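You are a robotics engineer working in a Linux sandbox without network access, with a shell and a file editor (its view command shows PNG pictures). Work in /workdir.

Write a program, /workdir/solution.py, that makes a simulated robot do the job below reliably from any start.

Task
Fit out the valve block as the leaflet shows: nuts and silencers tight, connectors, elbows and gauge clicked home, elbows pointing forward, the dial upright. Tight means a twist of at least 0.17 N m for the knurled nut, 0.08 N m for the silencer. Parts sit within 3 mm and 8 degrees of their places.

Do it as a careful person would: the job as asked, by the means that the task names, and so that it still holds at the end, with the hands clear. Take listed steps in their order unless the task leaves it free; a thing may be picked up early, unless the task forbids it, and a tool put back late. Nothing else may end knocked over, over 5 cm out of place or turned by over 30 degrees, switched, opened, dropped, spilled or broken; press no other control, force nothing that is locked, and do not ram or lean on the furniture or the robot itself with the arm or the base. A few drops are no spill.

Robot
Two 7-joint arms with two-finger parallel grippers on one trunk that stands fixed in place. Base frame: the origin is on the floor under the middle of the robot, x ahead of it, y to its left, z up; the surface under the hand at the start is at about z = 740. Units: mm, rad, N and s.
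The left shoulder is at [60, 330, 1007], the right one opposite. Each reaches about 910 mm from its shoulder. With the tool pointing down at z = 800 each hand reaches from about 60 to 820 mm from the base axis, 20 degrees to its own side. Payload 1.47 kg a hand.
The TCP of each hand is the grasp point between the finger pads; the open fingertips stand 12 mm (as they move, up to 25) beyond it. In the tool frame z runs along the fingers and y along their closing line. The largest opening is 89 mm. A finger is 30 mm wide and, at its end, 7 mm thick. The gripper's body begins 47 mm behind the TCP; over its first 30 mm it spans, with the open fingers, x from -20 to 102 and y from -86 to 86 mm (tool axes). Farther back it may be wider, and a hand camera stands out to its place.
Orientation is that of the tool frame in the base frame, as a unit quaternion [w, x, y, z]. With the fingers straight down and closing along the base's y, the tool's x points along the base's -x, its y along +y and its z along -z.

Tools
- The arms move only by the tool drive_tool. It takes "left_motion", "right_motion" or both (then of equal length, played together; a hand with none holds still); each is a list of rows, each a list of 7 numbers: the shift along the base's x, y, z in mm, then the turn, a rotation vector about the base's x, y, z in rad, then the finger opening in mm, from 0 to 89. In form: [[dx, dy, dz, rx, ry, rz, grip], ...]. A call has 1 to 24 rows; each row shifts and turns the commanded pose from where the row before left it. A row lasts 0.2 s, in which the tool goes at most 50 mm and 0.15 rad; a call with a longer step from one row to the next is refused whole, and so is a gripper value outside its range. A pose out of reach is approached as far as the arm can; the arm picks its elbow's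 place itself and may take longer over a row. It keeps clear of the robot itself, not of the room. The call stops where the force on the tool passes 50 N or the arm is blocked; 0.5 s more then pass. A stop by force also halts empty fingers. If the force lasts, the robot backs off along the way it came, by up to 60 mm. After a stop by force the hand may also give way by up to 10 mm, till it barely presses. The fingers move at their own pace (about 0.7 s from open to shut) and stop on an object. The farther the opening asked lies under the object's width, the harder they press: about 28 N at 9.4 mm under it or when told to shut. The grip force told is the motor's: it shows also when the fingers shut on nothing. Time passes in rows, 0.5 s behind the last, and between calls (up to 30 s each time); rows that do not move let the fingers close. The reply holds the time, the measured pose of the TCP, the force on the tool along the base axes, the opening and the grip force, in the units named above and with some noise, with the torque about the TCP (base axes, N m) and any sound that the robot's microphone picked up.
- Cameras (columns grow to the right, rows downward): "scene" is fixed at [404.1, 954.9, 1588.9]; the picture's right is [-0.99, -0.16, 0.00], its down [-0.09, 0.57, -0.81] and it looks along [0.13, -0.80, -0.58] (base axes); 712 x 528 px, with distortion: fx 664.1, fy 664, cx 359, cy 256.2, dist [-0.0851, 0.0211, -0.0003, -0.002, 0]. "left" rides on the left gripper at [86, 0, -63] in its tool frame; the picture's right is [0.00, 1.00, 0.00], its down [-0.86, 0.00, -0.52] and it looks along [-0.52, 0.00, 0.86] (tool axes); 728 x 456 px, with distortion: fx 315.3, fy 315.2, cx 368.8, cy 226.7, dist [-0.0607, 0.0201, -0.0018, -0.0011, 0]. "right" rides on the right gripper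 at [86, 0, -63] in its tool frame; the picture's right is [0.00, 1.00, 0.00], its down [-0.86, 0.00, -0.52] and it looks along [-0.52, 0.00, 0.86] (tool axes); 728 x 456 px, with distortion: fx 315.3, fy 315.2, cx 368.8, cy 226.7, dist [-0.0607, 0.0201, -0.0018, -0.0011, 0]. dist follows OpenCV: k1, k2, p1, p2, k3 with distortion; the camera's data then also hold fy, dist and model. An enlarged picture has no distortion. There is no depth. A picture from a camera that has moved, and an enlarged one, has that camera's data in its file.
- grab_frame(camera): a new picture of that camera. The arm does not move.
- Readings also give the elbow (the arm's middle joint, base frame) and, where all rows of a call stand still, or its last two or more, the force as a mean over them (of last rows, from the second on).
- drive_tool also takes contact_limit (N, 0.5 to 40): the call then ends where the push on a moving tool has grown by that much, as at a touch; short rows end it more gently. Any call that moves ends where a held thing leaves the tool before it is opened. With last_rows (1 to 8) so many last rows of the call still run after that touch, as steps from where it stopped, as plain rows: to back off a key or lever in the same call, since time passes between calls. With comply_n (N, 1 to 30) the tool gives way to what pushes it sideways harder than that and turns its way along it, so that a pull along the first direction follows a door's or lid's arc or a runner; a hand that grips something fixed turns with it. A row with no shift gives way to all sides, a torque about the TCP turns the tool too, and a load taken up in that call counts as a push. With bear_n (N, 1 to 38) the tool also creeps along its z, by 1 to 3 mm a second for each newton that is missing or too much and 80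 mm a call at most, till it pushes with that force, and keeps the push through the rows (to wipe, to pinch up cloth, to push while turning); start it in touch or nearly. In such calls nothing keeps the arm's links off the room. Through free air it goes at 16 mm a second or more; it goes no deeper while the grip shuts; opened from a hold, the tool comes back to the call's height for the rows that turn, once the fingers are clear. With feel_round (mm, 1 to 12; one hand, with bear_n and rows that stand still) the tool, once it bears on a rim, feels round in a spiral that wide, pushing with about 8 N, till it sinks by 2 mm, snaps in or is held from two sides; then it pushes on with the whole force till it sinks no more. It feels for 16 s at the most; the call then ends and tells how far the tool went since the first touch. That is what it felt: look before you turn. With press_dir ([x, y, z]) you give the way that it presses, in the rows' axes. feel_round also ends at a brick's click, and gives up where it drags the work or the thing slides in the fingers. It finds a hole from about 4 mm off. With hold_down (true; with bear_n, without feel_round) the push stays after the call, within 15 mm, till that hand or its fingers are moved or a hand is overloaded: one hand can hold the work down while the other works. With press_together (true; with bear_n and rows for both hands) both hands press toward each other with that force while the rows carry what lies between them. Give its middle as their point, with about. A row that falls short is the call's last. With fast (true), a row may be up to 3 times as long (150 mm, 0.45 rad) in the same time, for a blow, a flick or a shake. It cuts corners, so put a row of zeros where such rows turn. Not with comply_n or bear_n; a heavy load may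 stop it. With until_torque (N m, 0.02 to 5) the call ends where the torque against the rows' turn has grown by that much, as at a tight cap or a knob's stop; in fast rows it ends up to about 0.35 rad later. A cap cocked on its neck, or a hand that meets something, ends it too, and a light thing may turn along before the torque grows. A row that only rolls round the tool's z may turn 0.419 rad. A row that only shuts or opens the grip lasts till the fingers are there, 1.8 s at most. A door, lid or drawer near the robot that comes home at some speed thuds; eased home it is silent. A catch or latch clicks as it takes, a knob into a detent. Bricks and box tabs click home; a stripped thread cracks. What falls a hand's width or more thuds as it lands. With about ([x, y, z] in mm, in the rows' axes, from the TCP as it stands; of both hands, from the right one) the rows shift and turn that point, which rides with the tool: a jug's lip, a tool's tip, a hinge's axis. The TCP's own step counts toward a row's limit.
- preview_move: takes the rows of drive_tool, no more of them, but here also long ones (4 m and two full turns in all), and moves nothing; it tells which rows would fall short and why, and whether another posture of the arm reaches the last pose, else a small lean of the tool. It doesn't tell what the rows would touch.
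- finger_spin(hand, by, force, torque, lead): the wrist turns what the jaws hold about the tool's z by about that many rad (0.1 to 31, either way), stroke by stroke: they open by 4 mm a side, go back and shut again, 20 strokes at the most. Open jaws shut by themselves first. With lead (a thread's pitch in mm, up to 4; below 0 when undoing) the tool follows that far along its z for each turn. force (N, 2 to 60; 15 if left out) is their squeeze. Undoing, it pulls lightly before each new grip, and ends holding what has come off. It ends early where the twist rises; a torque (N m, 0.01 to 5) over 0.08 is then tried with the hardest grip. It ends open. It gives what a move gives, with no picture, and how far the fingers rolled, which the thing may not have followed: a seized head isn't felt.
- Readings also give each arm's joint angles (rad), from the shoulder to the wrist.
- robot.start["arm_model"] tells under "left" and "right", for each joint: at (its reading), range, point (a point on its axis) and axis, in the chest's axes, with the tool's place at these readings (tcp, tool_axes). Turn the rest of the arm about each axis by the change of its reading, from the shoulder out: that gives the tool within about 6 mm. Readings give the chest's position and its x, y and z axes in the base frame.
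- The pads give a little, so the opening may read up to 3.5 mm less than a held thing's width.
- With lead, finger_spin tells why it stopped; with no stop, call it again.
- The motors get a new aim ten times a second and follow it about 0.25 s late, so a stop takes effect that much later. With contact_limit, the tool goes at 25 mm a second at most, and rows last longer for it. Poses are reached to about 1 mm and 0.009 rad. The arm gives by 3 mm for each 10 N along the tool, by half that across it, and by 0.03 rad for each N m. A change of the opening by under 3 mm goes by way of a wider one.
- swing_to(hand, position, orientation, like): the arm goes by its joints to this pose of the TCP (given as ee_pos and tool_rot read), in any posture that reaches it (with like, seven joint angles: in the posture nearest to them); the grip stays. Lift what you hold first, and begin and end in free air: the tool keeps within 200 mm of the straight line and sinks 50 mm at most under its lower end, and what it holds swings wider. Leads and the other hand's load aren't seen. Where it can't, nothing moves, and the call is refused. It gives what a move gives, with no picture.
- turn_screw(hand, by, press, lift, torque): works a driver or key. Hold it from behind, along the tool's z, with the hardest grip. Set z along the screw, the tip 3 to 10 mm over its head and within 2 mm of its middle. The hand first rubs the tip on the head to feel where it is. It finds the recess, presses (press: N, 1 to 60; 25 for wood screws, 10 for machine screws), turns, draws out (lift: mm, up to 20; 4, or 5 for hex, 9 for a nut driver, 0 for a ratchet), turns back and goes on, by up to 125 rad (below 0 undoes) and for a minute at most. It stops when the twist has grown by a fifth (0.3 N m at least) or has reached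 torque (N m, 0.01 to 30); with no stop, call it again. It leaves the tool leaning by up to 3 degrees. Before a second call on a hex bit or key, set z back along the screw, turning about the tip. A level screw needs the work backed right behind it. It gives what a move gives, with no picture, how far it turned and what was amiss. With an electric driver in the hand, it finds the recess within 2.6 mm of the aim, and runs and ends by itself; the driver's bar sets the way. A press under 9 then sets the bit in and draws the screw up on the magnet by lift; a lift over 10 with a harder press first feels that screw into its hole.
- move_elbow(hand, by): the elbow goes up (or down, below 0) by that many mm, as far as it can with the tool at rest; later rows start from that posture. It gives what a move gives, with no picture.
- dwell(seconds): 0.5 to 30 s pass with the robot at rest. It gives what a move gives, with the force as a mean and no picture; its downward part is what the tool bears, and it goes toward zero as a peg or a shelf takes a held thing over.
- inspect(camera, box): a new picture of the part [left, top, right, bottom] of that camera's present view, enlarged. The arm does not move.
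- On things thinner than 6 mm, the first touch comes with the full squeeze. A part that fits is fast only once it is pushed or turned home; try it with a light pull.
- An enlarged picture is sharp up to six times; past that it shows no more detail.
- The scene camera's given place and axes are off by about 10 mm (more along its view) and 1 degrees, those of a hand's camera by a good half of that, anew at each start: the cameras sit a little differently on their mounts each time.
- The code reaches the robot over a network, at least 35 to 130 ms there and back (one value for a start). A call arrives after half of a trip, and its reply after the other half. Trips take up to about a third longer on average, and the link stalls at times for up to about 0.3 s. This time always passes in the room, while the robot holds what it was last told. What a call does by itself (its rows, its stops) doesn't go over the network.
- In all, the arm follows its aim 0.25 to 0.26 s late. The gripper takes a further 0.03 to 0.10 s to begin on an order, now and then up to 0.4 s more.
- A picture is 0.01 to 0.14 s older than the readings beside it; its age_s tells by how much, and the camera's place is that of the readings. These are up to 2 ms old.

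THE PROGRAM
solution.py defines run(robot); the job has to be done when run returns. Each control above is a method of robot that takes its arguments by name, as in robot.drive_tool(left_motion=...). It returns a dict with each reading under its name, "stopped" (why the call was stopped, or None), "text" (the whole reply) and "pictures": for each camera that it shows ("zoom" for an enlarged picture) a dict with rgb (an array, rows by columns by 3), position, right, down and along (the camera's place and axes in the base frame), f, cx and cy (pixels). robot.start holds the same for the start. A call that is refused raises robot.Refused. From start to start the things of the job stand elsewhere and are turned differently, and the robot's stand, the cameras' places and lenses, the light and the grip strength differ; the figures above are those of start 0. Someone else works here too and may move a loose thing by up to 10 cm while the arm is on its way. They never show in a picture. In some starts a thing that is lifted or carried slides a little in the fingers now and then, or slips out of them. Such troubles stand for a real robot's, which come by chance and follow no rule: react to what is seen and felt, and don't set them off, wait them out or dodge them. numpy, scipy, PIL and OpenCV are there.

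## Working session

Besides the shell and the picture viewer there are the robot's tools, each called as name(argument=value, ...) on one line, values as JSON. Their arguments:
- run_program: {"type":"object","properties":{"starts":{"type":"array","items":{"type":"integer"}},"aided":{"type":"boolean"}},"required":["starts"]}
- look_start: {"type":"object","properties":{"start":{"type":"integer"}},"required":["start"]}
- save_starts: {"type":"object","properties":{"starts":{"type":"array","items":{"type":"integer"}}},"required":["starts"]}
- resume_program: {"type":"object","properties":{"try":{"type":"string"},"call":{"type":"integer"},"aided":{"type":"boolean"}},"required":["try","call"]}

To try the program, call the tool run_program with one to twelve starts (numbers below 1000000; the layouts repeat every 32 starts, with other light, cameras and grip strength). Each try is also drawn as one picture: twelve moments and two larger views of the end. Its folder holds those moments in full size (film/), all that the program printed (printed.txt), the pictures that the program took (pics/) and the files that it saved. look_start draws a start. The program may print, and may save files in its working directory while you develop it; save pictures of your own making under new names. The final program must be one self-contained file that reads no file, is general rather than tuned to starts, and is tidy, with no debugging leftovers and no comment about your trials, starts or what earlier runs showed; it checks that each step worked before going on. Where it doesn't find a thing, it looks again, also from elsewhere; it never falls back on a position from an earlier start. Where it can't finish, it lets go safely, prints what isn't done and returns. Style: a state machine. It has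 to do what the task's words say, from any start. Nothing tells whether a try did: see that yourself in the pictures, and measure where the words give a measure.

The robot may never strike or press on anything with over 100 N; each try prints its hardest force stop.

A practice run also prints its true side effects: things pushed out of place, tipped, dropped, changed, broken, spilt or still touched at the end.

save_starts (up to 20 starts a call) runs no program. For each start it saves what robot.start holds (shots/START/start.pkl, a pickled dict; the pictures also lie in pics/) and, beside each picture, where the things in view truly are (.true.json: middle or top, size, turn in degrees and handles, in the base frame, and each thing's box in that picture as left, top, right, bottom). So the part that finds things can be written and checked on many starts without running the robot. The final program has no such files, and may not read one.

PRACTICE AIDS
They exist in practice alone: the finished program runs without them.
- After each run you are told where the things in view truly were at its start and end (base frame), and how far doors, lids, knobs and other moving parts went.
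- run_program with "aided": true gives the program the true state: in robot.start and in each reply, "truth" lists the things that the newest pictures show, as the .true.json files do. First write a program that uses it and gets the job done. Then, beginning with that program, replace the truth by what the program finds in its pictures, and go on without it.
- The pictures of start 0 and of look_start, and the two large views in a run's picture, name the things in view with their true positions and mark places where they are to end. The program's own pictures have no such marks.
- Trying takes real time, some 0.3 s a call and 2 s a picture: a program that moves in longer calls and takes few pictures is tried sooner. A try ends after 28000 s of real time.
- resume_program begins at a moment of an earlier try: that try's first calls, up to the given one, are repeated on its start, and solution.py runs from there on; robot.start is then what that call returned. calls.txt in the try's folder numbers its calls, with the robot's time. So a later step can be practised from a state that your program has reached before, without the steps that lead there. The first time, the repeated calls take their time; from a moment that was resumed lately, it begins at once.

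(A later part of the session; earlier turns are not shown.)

run_program(starts=[124,62,63,47,50,52,45,48,49,51,53,74])

```text
start 124: the program ran to its end; ended at 2306 s after 1127 calls; force stops 0; side effects: none; picture: runs/036_start124/film.png
truly, at the start (base frame, mm): solenoid coil middle [640.0, -22.0, 757.0], turned 124.0 degrees; solenoid coil middle [820.0, -83.0, 757.0], turned -67.0 degrees; solenoid coil middle [798.0, -174.0, 757.0], turned 168.0 degrees; solenoid coil middle [658.0, 93.0, 761.0], turned -67.0 degrees; knurled nut middle [504.0, -312.0, 746.0], turned -108.0 degrees; coil connector middle [680.0, -469.0, 758.0], turned -98.0 degrees; blue elbow middle [485.0, -195.0, 747.0], turned -148.0 degrees; knurled nut middle [792.0, -319.0, 746.0], turned -120.0 degrees; coil connector middle [643.0, -560.0, 754.0], turned 90.0 degrees; red elbow middle [514.0, -22.0, 747.0], turned 118.0 degrees; knurled nut middle [656.0, -354.0, 746.0], turned 67.0 degrees; coil connector middle [642.0, -141.0, 754.0], turned 42.0 degrees; blue elbow middle [520.0, 81.0, 747.0], turned 19.0 degrees; knurled nut middle [723.0, -545.0, 746.0], turned -137.0 degrees; coil connector middle [482.0, -403.0, 754.0], turned -153.0 degrees; red elbow middle [488.0, -121.0, 747.0], turned -166.0 degrees
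truly, at the end (base frame, mm): solenoid coil middle [735.0, -109.0, 787.0], turned -90.0 degrees; solenoid coil middle [735.0, -217.0, 787.0], turned -90.0 degrees; solenoid coil middle [734.0, -163.0, 787.0], turned -91.0 degrees; solenoid coil middle [735.0, -271.0, 787.0], turned -89.0 degrees; knurled nut middle [748.0, -163.0, 810.0], turned -122.0 degrees; coil connector middle [719.0, -217.0, 797.0], turned -91.0 degrees; blue elbow middle [678.0, -217.0, 778.0], turned -90.0 degrees; knurled nut middle [748.0, -109.0, 810.0], turned -108.0 degrees; coil connector middle [719.0, -271.0, 797.0], turned 91.0 degrees; red elbow middle [678.0, -163.0, 778.0], turned -90.0 degrees; knurled nut middle [748.0, -217.0, 810.0], turned -6.0 degrees; coil connector middle [718.0, -109.0, 797.0], turned -90.0 degrees; blue elbow middle [678.0, -109.0, 778.0], turned -90.0 degrees; knurled nut middle [748.0, -271.0, 810.0], turned -149.0 degrees; coil connector middle [718.0, -163.0, 797.0], turned -91.0 degrees; red elbow middle [678.0, -271.0, 778.0], turned -90.0 degrees
the nut at y = -27: the right arm was stopped in row 14 (right hand): the held thing left the tool; the commanded pose is now the measured one

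start 62: the program ran to its end; ended at 1943 s after 824 calls; force stops 0; side effects: none; picture: runs/036_start62/film.png
truly, at the start (base frame, mm): solenoid coil middle [707.0, 194.0, 757.0], turned -30.0 degrees; solenoid coil middle [493.0, 83.0, 757.0], turned -149.0 degrees; solenoid coil middle [642.0, 158.0, 757.0], turned -164.0 degrees; solenoid coil middle [764.0, -109.0, 757.0], turned 57.0 degrees; knurled nut middle [589.0, -197.0, 746.0], turned -83.0 degrees; coil connector middle [566.0, -416.0, 758.0], turned 70.0 degrees; blue elbow middle [800.0, 71.0, 751.0], turned 153.0 degrees; knurled nut middle [448.0, -146.0, 746.0], turned -17.0 degrees; coil connector middle [435.0, -192.0, 754.0], turned -54.0 degrees; red elbow middle [451.0, -391.0, 747.0], turned -141.0 degrees; knurled nut middle [746.0, -320.0, 746.0], turned 1.0 degrees; coil connector middle [738.0, -215.0, 754.0], turned 18.0 degrees; blue elbow middle [457.0, 196.0, 747.0], turned 130.0 degrees; knurled nut middle [612.0, -576.0, 746.0], turned -110.0 degrees; coil connector middle [764.0, -564.0, 754.0], turned -43.0 degrees; red elbow middle [438.0, -35.0, 747.0], turned 180.0 degrees
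truly, at the end (base frame, mm): solenoid coil middle [684.0, -108.0, 787.0], turned -89.0 degrees; solenoid coil middle [685.0, -217.0, 787.0], turned -90.0 degrees; solenoid coil middle [685.0, -163.0, 787.0], turned -90.0 degrees; solenoid coil middle [685.0, -270.0, 787.0], turned -90.0 degrees; knurled nut middle [698.0, -163.0, 810.0], turned -94.0 degrees; coil connector middle [668.0, -217.0, 797.0], turned 0.0 degrees; blue elbow middle [628.0, -217.0, 778.0], turned -90.0 degrees; knurled nut middle [698.0, -109.0, 810.0], turned -46.0 degrees; coil connector middle [668.0, -109.0, 797.0], turned -89.0 degrees; red elbow middle [628.0, -271.0, 778.0], turned -90.0 degrees; knurled nut middle [698.0, -217.0, 810.0], turned -2.0 degrees; coil connector middle [668.0, -163.0, 797.0], turned 0.0 degrees; blue elbow middle [628.0, -109.0, 778.0], turned -90.0 degrees; knurled nut middle [698.0, -271.0, 810.0], turned -118.0 degrees; coil connector middle [669.0, -270.0, 797.0], turned -90.0 degrees; red elbow middle [628.0, -163.0, 778.0], turned -90.0 degrees

start 63: the program ran to its end; ended at 1960 s after 878 calls; force stops 0; side effects: none; picture: runs/036_start63/film.png
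truly, at the start (base frame, mm): solenoid coil middle [480.0, -130.0, 757.0], turned -5.0 degrees; solenoid coil middle [656.0, 231.0, 757.0], turned -80.0 degrees; solenoid coil middle [693.0, -155.0, 757.0], turned 144.0 degrees; solenoid coil middle [695.0, -77.0, 757.0], turned 111.0 degrees; knurled nut middle [481.0, -207.0, 746.0], turned 143.0 degrees; coil connector middle [495.0, -457.0, 754.0], turned 7.0 degrees; blue elbow middle [335.0, -254.0, 747.0], turned -107.0 degrees; knurled nut middle [432.0, -466.0, 746.0], turned -172.0 degrees; coil connector middle [552.0, -263.0, 757.0], turned 134.0 degrees; red elbow middle [545.0, 128.0, 751.0], turned -119.0 degrees; knurled nut middle [448.0, -369.0, 750.0], turned -54.0 degrees; coil connector middle [449.0, -323.0, 758.0], turned 14.0 degrees; blue elbow middle [400.0, -319.0, 750.0], turned -60.0 degrees; knurled nut middle [639.0, -262.0, 746.0], turned 87.0 degrees; coil connector middle [356.0, -395.0, 754.0], turned 83.0 degrees; red elbow middle [695.0, -274.0, 747.0], turned 30.0 degrees
truly, at the end (base frame, mm): solenoid coil middle [584.0, -117.0, 787.0], turned -90.0 degrees; solenoid coil middle [585.0, -9.0, 787.0], turned -90.0 degrees; solenoid coil middle [585.0, -171.0, 787.0], turned -90.0 degrees; solenoid coil middle [584.0, -63.0, 787.0], turned -89.0 degrees; knurled nut middle [598.0, -9.0, 810.0], turned 147.0 degrees; coil connector middle [568.0, -171.0, 797.0], turned 0.0 degrees; blue elbow middle [528.0, -9.0, 778.0], turned -90.0 degrees; knurled nut middle [598.0, -171.0, 810.0], turned -138.0 degrees; coil connector middle [569.0, -9.0, 797.0], turned -180.0 degrees; red elbow middle [528.0, -63.0, 778.0], turned -90.0 degrees; knurled nut middle [598.0, -117.0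, 810.0], turned -52.0 degrees; coil connector middle [567.0, -63.0, 797.0], turned 0.0 degrees; blue elbow middle [528.0, -117.0, 778.0], turned -90.0 degrees; knurled nut middle [598.0, -63.0, 810.0], turned 88.0 degrees; coil connector middle [568.0, -117.0, 797.0], turned 90.0 degrees; red elbow middle [528.0, -171.0, 778.0], turned -91.0 degrees
the coil at y = -81: the part does not lie as it did
the coil at y = -81: the part is not where it was

start 47: the program ran to its end; ended at 1964 s after 908 calls; force stops 0; side effects: none; picture: runs/036_start47/film.png
truly, at the start (base frame, mm): solenoid coil middle [579.0, 309.0, 757.0], turned -81.0 degrees; solenoid coil middle [356.0, 117.0, 757.0], turned -166.0 degrees; solenoid coil middle [639.0, 49.0, 757.0], turned -11.0 degrees; solenoid coil middle [346.0, -3.0, 757.0], turned 31.0 degrees; knurled nut middle [334.0, -348.0, 746.0], turned -69.0 degrees; coil connector middle [371.0, -443.0, 754.0], turned 20.0 degrees; blue elbow middle [335.0, -81.0, 747.0], turned -135.0 degrees; knurled nut middle [662.0, -190.0, 746.0], turned -63.0 degrees; coil connector middle [583.0, -468.0, 754.0], turned -18.0 degrees; red elbow middle [498.0, -353.0, 751.0], turned 168.0 degrees; knurled nut middle [644.0, -454.0, 746.0], turned -20.0 degrees; coil connector middle [730.0, -307.0, 754.0], turned -119.0 degrees; blue elbow middle [498.0, 4.0, 747.0], turned -106.0 degrees; knurled nut middle [425.0, -367.0, 750.0], turned -129.0 degrees; coil connector middle [351.0, -295.0, 754.0], turned -160.0 degrees; red elbow middle [461.0, -152.0, 747.0], turned 9.0 degrees
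truly, at the end (base frame, mm): solenoid coil middle [585.0, -9.0, 787.0], turned -90.0 degrees; solenoid coil middle [585.0, -63.0, 787.0], turned -90.0 degrees; solenoid coil middle [584.0, -117.0, 787.0], turned -90.0 degrees; solenoid coil middle [585.0, -171.0, 787.0], turned -90.0 degrees; knurled nut middle [598.0, -117.0, 810.0], turned -50.0 degrees; coil connector middle [568.0, -117.0, 797.0], turned 90.0 degrees; blue elbow middle [528.0, -117.0, 778.0], turned -90.0 degrees; knurled nut middle [598.0, -9.0, 810.0], turned -65.0 degrees; coil connector middle [568.0, -171.0, 797.0], turned 0.0 degrees; red elbow middle [528.0, -171.0, 778.0], turned -90.0 degrees; knurled nut middle [598.0, -171.0, 810.0], turned -30.0 degrees; coil connector middle [568.0, -63.0, 797.0], turned -90.0 degrees; blue elbow middle [528.0, -9.0, 778.0], turned -90.0 degrees; knurled nut middle [598.0, -63.0, 810.0], turned 161.0 degrees; coil connector middle [569.0, -9.0, 797.0], turned -90.0 degrees; red elbow middle [528.0, -63.0, 778.0], turned -90.0 degrees
the nut at y = 27: the part does not lie as it did
the nut at y = 27: the part is not where it was
the nut at y = 27: the part slipped in the fingers
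the nut at y = 27: the right arm was stopped in row 8 (right hand): the held thing left the tool; the commanded pose is now the measured one

start 50: the program ran to its end; ended at 1946 s after 852 calls; force stops 0; side effects: none; picture: runs/036_start50/film.png
truly, at the start (base frame, mm): solenoid coil middle [730.0, -147.0, 757.0], turned 41.0 degrees; solenoid coil middle [385.0, -124.0, 757.0], turned -179.0 degrees; solenoid coil middle [543.0, -277.0, 757.0], turned -16.0 degrees; solenoid coil middle [789.0, 87.0, 757.0], turned -148.0 degrees; knurled nut middle [503.0, -597.0, 746.0], turned 119.0 degrees; coil connector middle [388.0, -303.0, 754.0], turned -21.0 degrees; blue elbow middle [643.0, -17.0, 748.0], turned -175.0 degrees; knurled nut middle [391.0, -443.0, 746.0], turned -113.0 degrees; coil connector middle [386.0, -521.0, 754.0], turned -4.0 degrees; red elbow middle [385.0, -250.0, 747.0], turned 177.0 degrees; knurled nut middle [689.0, -364.0, 746.0], turned -121.0 degrees; coil connector middle [721.0, -507.0, 754.0], turned -146.0 degrees; blue elbow middle [679.0, -427.0, 751.0], turned -86.0 degrees; knurled nut middle [440.0, -473.0, 746.0], turned -108.0 degrees; coil connector middle [498.0, -516.0, 758.0], turned 9.0 degrees; red elbow middle [546.0, -109.0, 747.0], turned 66.0 degrees
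truly, at the end (base frame, mm): solenoid coil middle [635.0, -267.0, 787.0], turned -90.0 degrees; solenoid coil middle [635.0, -213.0, 787.0], turned -90.0 degrees; solenoid coil middle [634.0, -321.0, 787.0], turned -90.0 degrees; solenoid coil middle [635.0, -159.0, 787.0], turned -90.0 degrees; knurled nut middle [648.0, -321.0, 810.0], turned 144.0 degrees; coil connector middle [619.0, -159.0, 797.0], turned 0.0 degrees; blue elbow middle [578.0, -159.0, 778.0], turned -90.0 degrees; knurled nut middle [648.0, -213.0, 810.0], turned -96.0 degrees; coil connector middle [617.0, -321.0, 797.0], turned 0.0 degrees; red elbow middle [578.0, -321.0, 778.0], turned -90.0 degrees; knurled nut middle [648.0, -159.0, 810.0], turned -128.0 degrees; coil connector middle [618.0, -213.0, 797.0], turned 0.0 degrees; blue elbow middle [578.0, -267.0, 778.0], turned -90.0 degrees; knurled nut middle [648.0, -267.0, 810.0], turned -98.0 degrees; coil connector middle [618.0, -267.0, 797.0], turned 0.0 degrees; red elbow middle [578.0, -213.0, 779.0], turned -90.0 degrees
the coil at y = -81: the part slipped in the fingers
the red elbow at y = -81: the left arm was stopped in row 2 (left hand): the held thing left the tool; the commanded pose is now the measured one

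start 52: the program ran to its end; ended at 1833 s after 809 calls; force stops 0; side effects: none; picture: runs/036_start52/film.png
truly, at the start (base frame, mm): solenoid coil middle [517.0, 209.0, 757.0], turned 95.0 degrees; solenoid coil middle [307.0, 79.0, 757.0], turned -91.0 degrees; solenoid coil middle [634.0, 120.0, 757.0], turned 26.0 degrees; solenoid coil middle [296.0, -20.0, 757.0], turned -62.0 degrees; knurled nut middle [458.0, -59.0, 746.0], turned 165.0 degrees; coil connector middle [420.0, -357.0, 758.0], turned 18.0 degrees; blue elbow middle [513.0, 92.0, 751.0], turned -21.0 degrees; knurled nut middle [283.0, -218.0, 746.0], turned 67.0 degrees; coil connector middle [476.0, -508.0, 754.0], turned 132.0 degrees; red elbow middle [322.0, -140.0, 747.0], turned -142.0 degrees; knurled nut middle [579.0, -407.0, 750.0], turned 177.0 degrees; coil connector middle [460.0, -396.0, 758.0], turned 173.0 degrees; blue elbow middle [613.0, -7.0, 747.0], turned 31.0 degrees; knurled nut middle [624.0, -178.0, 746.0], turned -42.0 degrees; coil connector middle [523.0, -445.0, 758.0], turned -47.0 degrees; red elbow middle [636.0, -99.0, 747.0], turned 47.0 degrees
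truly, at the end (base frame, mm): solenoid coil middle [534.0, -59.0, 787.0], turned -90.0 degrees; solenoid coil middle [534.0, -167.0, 787.0], turned -90.0 degrees; solenoid coil middle [534.0, -113.0, 787.0], turned -90.0 degrees; solenoid coil middle [535.0, -221.0, 787.0], turned -90.0 degrees; knurled nut middle [548.0, -59.0, 810.0], turned -154.0 degrees; coil connector middle [517.0, -59.0, 797.0], turned 90.0 degrees; blue elbow middle [478.0, -167.0, 778.0], turned -90.0 degrees; knurled nut middle [548.0, -167.0, 810.0], turned 54.0 degrees; coil connector middle [519.0, -221.0, 797.0], turned 90.0 degrees; red elbow middle [478.0, -221.0, 778.0], turned -90.0 degrees; knurled nut middle [548.0, -221.0, 810.0], turned 176.0 degrees; coil connector middle [517.0, -113.0, 797.0], turned -180.0 degrees; blue elbow middle [478.0, -59.0, 778.0], turned -90.0 degrees; knurled nut middle [548.0, -113.0, 810.0], turned -63.0 degrees; coil connector middle [518.0, -167.0, 797.0], turned 1.0 degrees; red elbow middle [478.0, -113.0, 778.0], turned -90.0 degrees
the nut at y = 81: the part is not where it was
the nut at y = 81: the right arm was stopped in row 12 (right hand): the held thing left the tool; the commanded pose is now the measured one

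start 45: the program ran to its end; ended at 1907 s after 816 calls; force stops 0; side effects: none; picture: runs/036_start45/film.png
truly, at the start (base frame, mm): solenoid coil middle [407.0, 130.0, 757.0], turned 111.0 degrees; solenoid coil middle [804.0, 134.0, 757.0], turned 32.0 degrees; solenoid coil middle [662.0, 89.0, 761.0], turned -94.0 degrees; solenoid coil middle [530.0, -159.0, 757.0], turned -71.0 degrees; knurled nut middle [395.0, -478.0, 746.0], turned -74.0 degrees; coil connector middle [431.0, -357.0, 754.0], turned -24.0 degrees; blue elbow middle [722.0, -223.0, 747.0], turned 156.0 degrees; knurled nut middle [395.0, -415.0, 746.0], turned -7.0 degrees; coil connector middle [681.0, -317.0, 754.0], turned 34.0 degrees; red elbow middle [399.0, -64.0, 747.0], turned 109.0 degrees; knurled nut middle [736.0, -531.0, 746.0], turned 2.0 degrees; coil connector middle [402.0, -275.0, 754.0], turned 44.0 degrees; blue elbow middle [664.0, 133.0, 751.0], turned -175.0 degrees; knurled nut middle [540.0, -249.0, 746.0], turned -161.0 degrees; coil connector middle [520.0, -379.0, 758.0], turned -64.0 degrees; red elbow middle [533.0, -28.0, 747.0], turned -95.0 degrees
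truly, at the end (base frame, mm): solenoid coil middle [635.0, -113.0, 787.0], turned -90.0 degrees; solenoid coil middle [634.0, -59.0, 787.0], turned -91.0 degrees; solenoid coil middle [635.0, -167.0, 787.0], turned -90.0 degrees; solenoid coil middle [635.0, -221.0, 787.0], turned -90.0 degrees; knurled nut middle [648.0, -167.0, 810.0], turned -32.0 degrees; coil connector middle [619.0, -167.0, 797.0], turned 0.0 degrees; blue elbow middle [578.0, -167.0, 778.0], turned -90.0 degrees; knurled nut middle [648.0, -113.0, 810.0], turned 26.0 degrees; coil connector middle [618.0, -113.0, 797.0], turned 90.0 degrees; red elbow middle [578.0, -221.0, 778.0], turned -90.0 degrees; knurled nut middle [648.0, -221.0, 810.0], turned -49.0 degrees; coil connector middle [617.0, -59.0, 797.0], turned 89.0 degrees; blue elbow middle [578.0, -59.0, 778.0], turned -90.0 degrees; knurled nut middle [648.0, -59.0, 810.0], turned -169.0 degrees; coil connector middle [619.0, -221.0, 797.0], turned -1.0 degrees; red elbow middle [578.0, -113.0, 778.0], turned -90.0 degrees
the connector at y = 27: the part is not where it was
the gauge at y = 130: the right arm was stopped in row 13 (right hand): the held thing left the tool; the commanded pose is now the measured one

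start 48: the program ran to its end; ended at 1856 s after 867 calls; force stops 0; side effects: none; picture: runs/036_start48/film.png
truly, at the start (base frame, mm): solenoid coil middle [387.0, -80.0, 757.0], turned -109.0 degrees; solenoid coil middle [423.0, 328.0, 757.0], turned 14.0 degrees; solenoid coil middle [259.0, 176.0, 757.0], turned 102.0 degrees; solenoid coil middle [594.0, 55.0, 757.0], turned 169.0 degrees; knurled nut middle [413.0, -369.0, 750.0], turned 35.0 degrees; coil connector middle [389.0, -454.0, 754.0], turned 83.0 degrees; blue elbow middle [251.0, -172.0, 747.0], turned -159.0 degrees; knurled nut middle [534.0, -120.0, 746.0], turned 4.0 degrees; coil connector middle [341.0, -387.0, 758.0], turned -124.0 degrees; red elbow middle [255.0, 99.0, 747.0], turned -161.0 degrees; knurled nut middle [256.0, -96.0, 746.0], turned -41.0 degrees; coil connector middle [253.0, -271.0, 754.0], turned -123.0 degrees; blue elbow middle [599.0, -226.0, 747.0], turned -41.0 degrees; knurled nut middle [554.0, -14.0, 746.0], turned -70.0 degrees; coil connector middle [388.0, -240.0, 754.0], turned 3.0 degrees; red elbow middle [262.0, -36.0, 747.0], turned 46.0 degrees
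truly, at the end (base frame, mm): solenoid coil middle [484.0, -171.0, 787.0], turned -90.0 degrees; solenoid coil middle [484.0, -9.0, 787.0], turned -90.0 degrees; solenoid coil middle [485.0, -63.0, 787.0], turned -90.0 degrees; solenoid coil middle [484.0, -117.0, 787.0], turned -90.0 degrees; knurled nut middle [498.0, -171.0, 810.0], turned 56.0 degrees; coil connector middle [468.0, -171.0, 797.0], turned 90.0 degrees; blue elbow middle [428.0, -9.0, 778.0], turned -90.0 degrees; knurled nut middle [498.0, -63.0, 810.0], turned -35.0 degrees; coil connector middle [467.0, -117.0, 797.0], turned 0.0 degrees; red elbow middle [428.0, -63.0, 778.0], turned -90.0 degrees; knurled nut middle [498.0, -117.0, 810.0], turned -84.0 degrees; coil connector middle [469.0, -63.0, 797.0], turned -89.0 degrees; blue elbow middle [428.0, -117.0, 778.0], turned -90.0 degrees; knurled nut middle [498.0, -9.0, 810.0], turned -81.0 degrees; coil connector middle [468.0, -9.0, 797.0], turned 0.0 degrees; red elbow middle [428.0, -171.0, 778.0], turned -90.0 degrees
the gauge at y = 130: the right arm was stopped (right hand): the arm was blocked (forearm on something outside); the commanded pose is now the measured one

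start 49: the program ran to its end; ended at 2088 s after 1004 calls; force stops 0; side effects: none; picture: runs/036_start49/film.png
truly, at the start (base frame, mm): solenoid coil middle [300.0, -35.0, 757.0], turned -80.0 degrees; solenoid coil middle [630.0, -109.0, 757.0], turned -118.0 degrees; solenoid coil middle [644.0, 67.0, 757.0], turned -8.0 degrees; solenoid coil middle [470.0, 35.0, 761.0], turned -115.0 degrees; knurled nut middle [508.0, -603.0, 746.0], turned 102.0 degrees; coil connector middle [428.0, -612.0, 754.0], turned -88.0 degrees; blue elbow middle [446.0, -295.0, 747.0], turned -79.0 degrees; knurled nut middle [299.0, -225.0, 746.0], turned 72.0 degrees; coil connector middle [385.0, -511.0, 758.0], turned 35.0 degrees; red elbow middle [299.0, -120.0, 747.0], turned -48.0 degrees; knurled nut middle [379.0, -610.0, 746.0], turned -153.0 degrees; coil connector middle [298.0, -443.0, 754.0], turned 115.0 degrees; blue elbow middle [437.0, -68.0, 747.0], turned -101.0 degrees; knurled nut middle [512.0, -417.0, 749.0], turned 8.0 degrees; coil connector middle [435.0, -356.0, 754.0], turned -27.0 degrees; red elbow middle [288.0, -359.0, 747.0], turned 164.0 degrees
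truly, at the end (base frame, mm): solenoid coil middle [535.0, -321.0, 787.0], turned -90.0 degrees; solenoid coil middle [534.0, -266.0, 787.0], turned -90.0 degrees; solenoid coil middle [534.0, -159.0, 787.0], turned -90.0 degrees; solenoid coil middle [535.0, -213.0, 787.0], turned -90.0 degrees; knurled nut middle [548.0, -267.0, 810.0], turned 115.0 degrees; coil connector middle [518.0, -321.0, 797.0], turned -90.0 degrees; blue elbow middle [478.0, -267.0, 778.0], turned -90.0 degrees; knurled nut middle [548.0, -159.0, 810.0], turned 63.0 degrees; coil connector middle [518.0, -266.0, 797.0], turned -180.0 degrees; red elbow middle [478.0, -213.0, 778.0], turned -90.0 degrees; knurled nut middle [548.0, -321.0, 810.0], turned 71.0 degrees; coil connector middle [519.0, -213.0, 797.0], turned -179.0 degrees; blue elbow middle [478.0, -159.0, 778.0], turned -90.0 degrees; knurled nut middle [548.0, -213.0, 810.0], turned 102.0 degrees; coil connector middle [517.0, -159.0, 797.0], turned -1.0 degrees; red elbow middle [478.0, -321.0, 778.0], turned -90.0 degrees
the coil at y = 27: the right arm was stopped in row 24 (right hand): the held thing left the tool; the commanded pose is now the measured one
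the coil at y = -27: the right arm was stopped in row 15 (right hand): the held thing left the tool; the commanded pose is now the measured one
the nut at y = -81: the right arm was stopped in row 16 (right hand): the held thing left the tool; the commanded pose is now the measured one

start 51: the program ran to its end; ended at 1951 s after 869 calls; force stops 0; side effects: none; picture: runs/036_start51/film.png
truly, at the start (base frame, mm): solenoid coil middle [561.0, 45.0, 757.0], turned 152.0 degrees; solenoid coil middle [547.0, -156.0, 757.0], turned 16.0 degrees; solenoid coil middle [384.0, -182.0, 757.0], turned -141.0 degrees; solenoid coil middle [417.0, 233.0, 757.0], turned -128.0 degrees; knurled nut middle [257.0, -289.0, 746.0], turned -5.0 degrees; coil connector middle [386.0, -258.0, 754.0], turned 104.0 degrees; blue elbow middle [302.0, 191.0, 747.0], turned 70.0 degrees; knurled nut middle [363.0, -538.0, 746.0], turned -102.0 degrees; coil connector middle [489.0, -554.0, 754.0], turned -58.0 degrees; red elbow middle [400.0, -66.0, 747.0], turned -7.0 degrees; knurled nut middle [450.0, -353.0, 749.0], turned -164.0 degrees; blue elbow middle [486.0, 21.0, 752.0], turned -53.0 degrees; knurled nut middle [479.0, -502.0, 750.0], turned 176.0 degrees; coil connector middle [591.0, -517.0, 754.0], turned 8.0 degrees; red elbow middle [575.0, -246.0, 747.0], turned -141.0 degrees; silencer middle [239.0, -121.0, 761.0], turned 139.0 degrees
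truly, at the end (base frame, mm): solenoid coil middle [484.0, -162.0, 787.0], turned -89.0 degrees; solenoid coil middle [484.0, -271.0, 787.0], turned -90.0 degrees; solenoid coil middle [484.0, -217.0, 787.0], turned -91.0 degrees; solenoid coil middle [485.0, -109.0, 787.0], turned -90.0 degrees; knurled nut middle [498.0, -109.0, 810.0], turned -3.0 degrees; coil connector middle [468.0, -109.0, 797.0], turned 90.0 degrees; blue elbow middle [428.0, -109.0, 778.0], turned -90.0 degrees; knurled nut middle [498.0, -217.0, 810.0], turned -74.0 degrees; coil connector middle [468.0, -271.0, 797.0], turned -90.0 degrees; red elbow middle [428.0, -163.0, 778.0], turned -90.0 degrees; knurled nut middle [498.0, -271.0, 810.0], turned -152.0 degrees; coil connector middle [467.0, -163.0, 797.0], turned -89.0 degrees; blue elbow middle [428.0, -217.0, 778.0], turned -90.0 degrees; knurled nut middle [498.0, -163.0, 810.0], turned -154.0 degrees; coil connector middle [467.0, -217.0, 797.0], turned -1.0 degrees; red elbow middle [428.0, -271.0, 778.0], turned -90.0 degrees

start 53: the program ran to its end; ended at 1890 s after 821 calls; force stops 0; side effects: none; picture: runs/036_start53/film.png
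truly, at the start (base frame, mm): solenoid coil middle [568.0, 38.0, 757.0], turned 170.0 degrees; solenoid coil middle [359.0, 205.0, 761.0], turned 176.0 degrees; solenoid coil middle [249.0, 37.0, 757.0], turned 13.0 degrees; solenoid coil middle [473.0, 304.0, 757.0], turned 85.0 degrees; knurled nut middle [640.0, -351.0, 746.0], turned -18.0 degrees; coil connector middle [231.0, -425.0, 754.0], turned 147.0 degrees; blue elbow middle [451.0, 78.0, 747.0], turned 173.0 degrees; knurled nut middle [362.0, -100.0, 746.0], turned 163.0 degrees; coil connector middle [388.0, -309.0, 758.0], turned 141.0 degrees; red elbow middle [317.0, -356.0, 752.0], turned -160.0 degrees; knurled nut middle [457.0, -455.0, 746.0], turned 110.0 degrees; coil connector middle [257.0, -309.0, 754.0], turned -172.0 degrees; blue elbow middle [562.0, 143.0, 754.0], turned 6.0 degrees; knurled nut middle [590.0, -78.0, 746.0], turned -96.0 degrees; coil connector middle [539.0, -91.0, 754.0], turned 50.0 degrees; red elbow middle [355.0, -456.0, 747.0], turned 126.0 degrees
truly, at the end (base frame, mm): solenoid coil middle [484.0, -171.0, 787.0], turned -90.0 degrees; solenoid coil middle [485.0, -63.0, 787.0], turned -91.0 degrees; solenoid coil middle [485.0, -117.0, 787.0], turned -90.0 degrees; solenoid coil middle [485.0, -9.0, 787.0], turned -90.0 degrees; knurled nut middle [498.0, -117.0, 810.0], turned -4.0 degrees; coil connector middle [467.0, -171.0, 797.0], turned -180.0 degrees; blue elbow middle [428.0, -117.0, 778.0], turned -90.0 degrees; knurled nut middle [498.0, -63.0, 810.0], turned 176.0 degrees; coil connector middle [468.0, -117.0, 797.0], turned 180.0 degrees; red elbow middle [428.0, -63.0, 778.0], turned -90.0 degrees; knurled nut middle [498.0, -171.0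, 810.0], turned 117.0 degrees; coil connector middle [468.0, -63.0, 797.0], turned 180.0 degrees; blue elbow middle [428.0, -9.0, 778.0], turned -91.0 degrees; knurled nut middle [498.0, -9.0, 810.0], turned -109.0 degrees; coil connector middle [468.0, -9.0, 797.0], turned 90.0 degrees; red elbow middle [428.0, -171.0, 778.0], turned -90.0 degrees

start 74: the program ran to its end; ended at 2179 s after 1002 calls; force stops 0; side effects: none; picture: runs/036_start74/film.png
truly, at the start (base frame, mm): solenoid coil middle [424.0, 132.0, 757.0], turned -93.0 degrees; solenoid coil middle [731.0, 19.0, 757.0], turned 15.0 degrees; solenoid coil middle [778.0, 190.0, 757.0], turned -86.0 degrees; solenoid coil middle [563.0, 194.0, 761.0], turned 161.0 degrees; knurled nut middle [378.0, -191.0, 746.0], turned 59.0 degrees; coil connector middle [557.0, -442.0, 754.0], turned 53.0 degrees; blue elbow middle [644.0, 80.0, 748.0], turned -169.0 degrees; knurled nut middle [734.0, -143.0, 746.0], turned -73.0 degrees; coil connector middle [743.0, -292.0, 754.0], turned 104.0 degrees; red elbow middle [449.0, -399.0, 757.0], turned 163.0 degrees; knurled nut middle [404.0, -52.0, 746.0], turned 34.0 degrees; coil connector middle [695.0, -222.0, 754.0], turned 173.0 degrees; blue elbow middle [380.0, 58.0, 747.0], turned -179.0 degrees; knurled nut middle [642.0, -440.0, 746.0], turned 82.0 degrees; coil connector middle [736.0, -54.0, 754.0], turned 20.0 degrees; red elbow middle [529.0, -88.0, 747.0], turned -141.0 degrees
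truly, at the end (base frame, mm): solenoid coil middle [635.0, -117.0, 787.0], turned -90.0 degrees; solenoid coil middle [635.0, -171.0, 787.0], turned -90.0 degrees; solenoid coil middle [634.0, -9.0, 787.0], turned -90.0 degrees; solenoid coil middle [635.0, -63.0, 787.0], turned -90.0 degrees; knurled nut middle [648.0, -117.0, 810.0], turned 40.0 degrees; coil connector middle [618.0, -171.0, 797.0], turned 89.0 degrees; blue elbow middle [578.0, -117.0, 777.0], turned -90.0 degrees; knurled nut middle [648.0, -63.0, 810.0], turned -48.0 degrees; coil connector middle [619.0, -117.0, 797.0], turned 0.0 degrees; red elbow middle [578.0, -171.0, 778.0], turned -90.0 degrees; knurled nut middle [648.0, -9.0, 810.0], turned 12.0 degrees; coil connector middle [618.0, -63.0, 797.0], turned -1.0 degrees; blue elbow middle [578.0, -9.0, 779.0], turned -90.0 degrees; knurled nut middle [648.0, -171.0, 810.0], turned 116.0 degrees; coil connector middle [618.0, -9.0, 797.0], turned -1.0 degrees; red elbow middle [578.0, -63.0, 778.0], turned -90.0 degrees
```

```bash
cd /workdir && cat tmp/chk.py && (python3 tmp/chk.py 036_start124 036_start62 036_start63 036_start47 036_start50 036_start52; cp tmp/m.png tmp/m1.png; python3 tmp/chk.py 036_start45 036_start48 036_start49 036_start51 036_start53 036_start74; cp tmp/m.png tmp/m2.png)
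```

```text
# chk.py run... -> checks the end of a try of the final build from its own pictures; tmp/m.png
exec(open('/workdir/tmp/lib.py').read())
rows=[]
for d in sys.argv[1:]:
    p='/workdir/runs/'+d
    fs=sorted(glob.glob(p+'/pics/*_zoom.png'),key=lambda f:int(os.path.basename(f).split('_')[0]))
    arms=Pilot(NoRobot(0),World()).arms; a=arms[0]
    def view(f):
        j=json.load(open(f[:-3]+'json')); j['rgb']=cv2.imread(f)[...,::-1].copy()
        a.opening=89; a.reading=camera_pose(j)@inverse(a.camera); return View(j,a)
    fit=next(filter(None,(sight_fixture(view(f),200) for f in fs[:6])))
    base=inverse(shift(*fit.pose[:2,3])@turn(heading(fit.pose[:3,0])*Z))@a.base
    for b in arms: b.set_stand(base,HERE)
    calibrate(Scout.sightings([view(f) for f in fs[:7]]),arms); a.set_stand(a.base,a.mount)
    a.tint=camera_tint([view(f) for f in fs[:9]])
    seats=leaflet_steps(['blue','red','blue','red']); items=[(s.kind.shape,s.pose) for s in seats]
    vs=[view(f) for f in fs[-2:]]
    for v in vs:
        F=fit_edges(FIXTURE,HERE,[v],(2.5,1.5,1,.6),(2,2,.5,.002,.002,.004),1500,items).pose; v.pose=inverse(F)@v.pose
    out=[]; worst=(0,0,9)
    for s,it in zip(seats,items):
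        f=fit_part(s.kind,s.pose,vs,(3,2,1.3,.8,.5),SEATED_SPREAD,300,[i for i in items if i is not it]+[(FIXTURE,HERE)])
        ap,tu=difference(s.kind,f.pose,s.pose); worst=(max(worst[0],ap),max(worst[1],np.degrees(tu)),min(worst[2],f.support))
        if s.kind.name in('silencer','gauge'): out.append('%s %.1fmm(z%+.1f) %.1fdeg s%.2f'%(s.kind.name[:3],ap,(f.pose-s.pose)[2,3],np.degrees(tu),f.support))
    print(d,*out,'| worst of all 19: %.1fmm %.1fdeg support %.2f'%worst)
    g=np.arange(22,-22,-.2); dial=vs[0].sample(vs[0].rgb,level_grid(g,g,15.8)+f.pose[:3,3]).copy(); cv2.line(dial,(110,0),(110,219),(0,255,0),1)
    G=level_grid(np.arange(110,-75,-.84)[:220],np.arange(175,-175,-.84),5); G=level_grid(np.linspace(100,-65,220),np.linspace(175,-175,640),5)
    top=np.hstack([vs[0].sample(vs[0].rgb,G)[:,:320],vs[1].sample(vs[1].rgb,G)[:,320:]])
    lf=None
    for f in fs[16:34]:
        v=view(f); ray=v.rays(v.size/2); hit=v.eye+ray*(0-v.eye[2])/ray[2]
        if hit[0]>90 and unit(ray)[0]>0.4 and 130<v.size[1]/v.scale_at(hit)<190: lf=v; break
    page=np.zeros((220,352,3),'u1')
    if lf is not None:
        page=cv2.resize(lf.rgb,(352,220),interpolation=cv2.INTER_AREA)
        if lf.pose[1,0]>0: page=page[::-1,::-1]
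    im=(255*(np.hstack([dial,top,page])/255.)**0.7).astype('u1'); cv2.putText(im,d[9:],(5,22),0,.7,(255,255,0),2); rows.append(im)
    cv2.imwrite(p+'/end_check.png',im[...,::-1])
cv2.imwrite('/workdir/tmp/m.png',np.vstack(rows)[...,::-1])
036_start124 sil 0.2mm(z+0.2) 0.0deg s0.86 sil 0.2mm(z-0.2) 0.0deg s0.84 gau 0.3mm(z+0.3) 0.4deg s0.99 | worst of all 19: 0.8mm 1.6deg support 0.82
036_start62 sil 0.2mm(z+0.2) 0.0deg s0.89 sil 0.0mm(z+0.0) 0.0deg s0.75 gau 0.3mm(z+0.2) 0.8deg s0.98 | worst of all 19: 1.0mm 1.3deg support 0.75
036_start63 sil 0.1mm(z+0.1) 0.0deg s0.82 sil 0.3mm(z-0.2) 0.0deg s0.80 gau 0.5mm(z+0.5) 0.3deg s0.98 | worst of all 19: 1.3mm 1.5deg support 0.75
036_start47 sil 0.2mm(z+0.1) 0.0deg s0.89 sil 0.2mm(z-0.2) 0.0deg s0.77 gau 0.3mm(z+0.3) 0.6deg s0.98 | worst of all 19: 0.8mm 1.0deg support 0.77
036_start50 sil 0.2mm(z+0.2) 0.0deg s0.89 sil 0.3mm(z+0.3) 0.0deg s0.73 gau 0.5mm(z+0.5) 0.4deg s0.98 | worst of all 19: 1.0mm 1.6deg support 0.73
036_start52 sil 0.2mm(z+0.1) 0.0deg s0.88 sil 0.1mm(z-0.1) 0.0deg s0.81 gau 0.2mm(z+0.2) 0.2deg s1.00 | worst of all 19: 0.8mm 1.1deg support 0.81
036_start45 sil 0.2mm(z+0.2) 0.0deg s0.92 sil 0.2mm(z-0.2) 0.0deg s0.89 gau 0.3mm(z+0.3) 0.7deg s1.00 | worst of all 19: 0.7mm 1.4deg support 0.81
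036_start48 sil 0.1mm(z+0.1) 0.0deg s0.82 sil 0.5mm(z+0.5) 0.0deg s0.76 gau 0.4mm(z+0.4) 0.4deg s0.98 | worst of all 19: 1.0mm 1.1deg support 0.76
036_start49 sil 0.2mm(z+0.2) 0.0deg s0.89 sil 0.2mm(z+0.1) 0.0deg s0.70 gau 0.4mm(z+0.4) 0.8deg s0.98 | worst of all 19: 1.7mm 0.8deg support 0.64
036_start51 sil 0.2mm(z+0.2) 0.0deg s0.87 sil 0.3mm(z-0.3) 0.0deg s0.86 gau 0.3mm(z+0.2) 0.1deg s0.98 | worst of all 19: 1.1mm 1.2deg support 0.75
036_start53 sil 0.2mm(z+0.2) 0.0deg s0.87 sil 0.1mm(z-0.1) 0.0deg s0.86 gau 0.2mm(z+0.2) 0.2deg s0.99 | worst of all 19: 0.7mm 1.0deg support 0.81
036_start74 sil 0.2mm(z+0.2) 0.0deg s0.89 sil 0.1mm(z-0.0) 0.0deg s0.90 gau 0.3mm(z+0.2) 0.1deg s1.00 | worst of all 19: 1.6mm 1.3deg support 0.83
```

```bash
cd /workdir && ls runs/036_start48 runs/036_start48/film; grep -n "blocked" runs/036_start48/calls.txt | cut -c1-400; tail -75 runs/036_start48/calls.txt | cut -c1-260
```

```text
runs/036_start48:
calls.txt
end_check.png
film
film.png
pics
printed.txt
solution.py

runs/036_start48/film:
00_0s.png
01_40s.png
02_83s.png
03_106s.png
04_227s.png
05_369s.png
06_512s.png
07_804s.png
08_1211s.png
09_1416s.png
10_1654s.png
11_1856s.png
793 1757.2 s inspect
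794 1759.8 s swing_to
795 1759.8 s inspect
796 1762.2 s drive_tool
797 1763.6 s swing_to
798 1764.5 s swing_to
799 1764.6 s inspect
800 1765.4 s swing_to
801 1766.2 s swing_to
802 1766.9 s swing_to
803 1767.7 s swing_to
804 1769.3 s drive_tool
805 1770.8 s drive_tool
806 1771.8 s drive_tool
807 1772.7 s swing_to
808 1773.5 s swing_to
809 1774.4 s swing_to
810 1775.2 s swing_to
811 1776.0 s swing_to
812 1776.9 s swing_to
813 1777.8 s swing_to
814 1778.7 s swing_to
815 1779.5 s swing_to
816 1780.4 s swing_to
817 1781.3 s swing_to
818 1782.1 s swing_to
819 1783.0 s swing_to
820 1784.2 s swing_to
821 1784.9 s swing_to
822 1785.0 s inspect
823 1786.6 s swing_to
824 1789.1 s drive_tool
825 1794.2 s drive_tool
826 1795.2 s drive_tool
827 1796.5 s drive_tool
828 1798.5 s swing_to
829 1799.7 s swing_to
830 1801.0 s drive_tool
831 1802.7 s swing_to
832 1802.7 s inspect
833 1805.5 s swing_to
834 1805.6 s inspect
835 1807.3 s drive_tool
836 1808.9 s swing_to
837 1809.8 s swing_to
838 1809.9 s inspect
839 1810.9 s swing_to
840 1812.2 s drive_tool
841 1813.7 s drive_tool
842 1815.1 s drive_tool
843 1816.0 s swing_to
844 1816.9 s swing_to
845 1817.8 s swing_to
846 1818.8 s swing_to
847 1824.1 s drive_tool
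848 1824.9 s drive_tool
849 1825.8 s swing_to
850 1825.8 s inspect
851 1826.8 s swing_to
852 1827.6 s swing_to
853 1828.4 s swing_to
854 1829.2 s swing_to
855 1831.5 s drive_tool
856 1833.1 s drive_tool
857 1834.9 s drive_tool
858 1836.8 s drive_tool
859 1837.7 s swing_to
860 1838.9 s drive_tool
861 1838.9 s inspect
862 1842.0 s swing_to
863 1842.1 s inspect
864 1844.0 s swing_to
865 1844.0 s inspect
866 1851.0 s swing_to
867 1856.3 s swing_to
```

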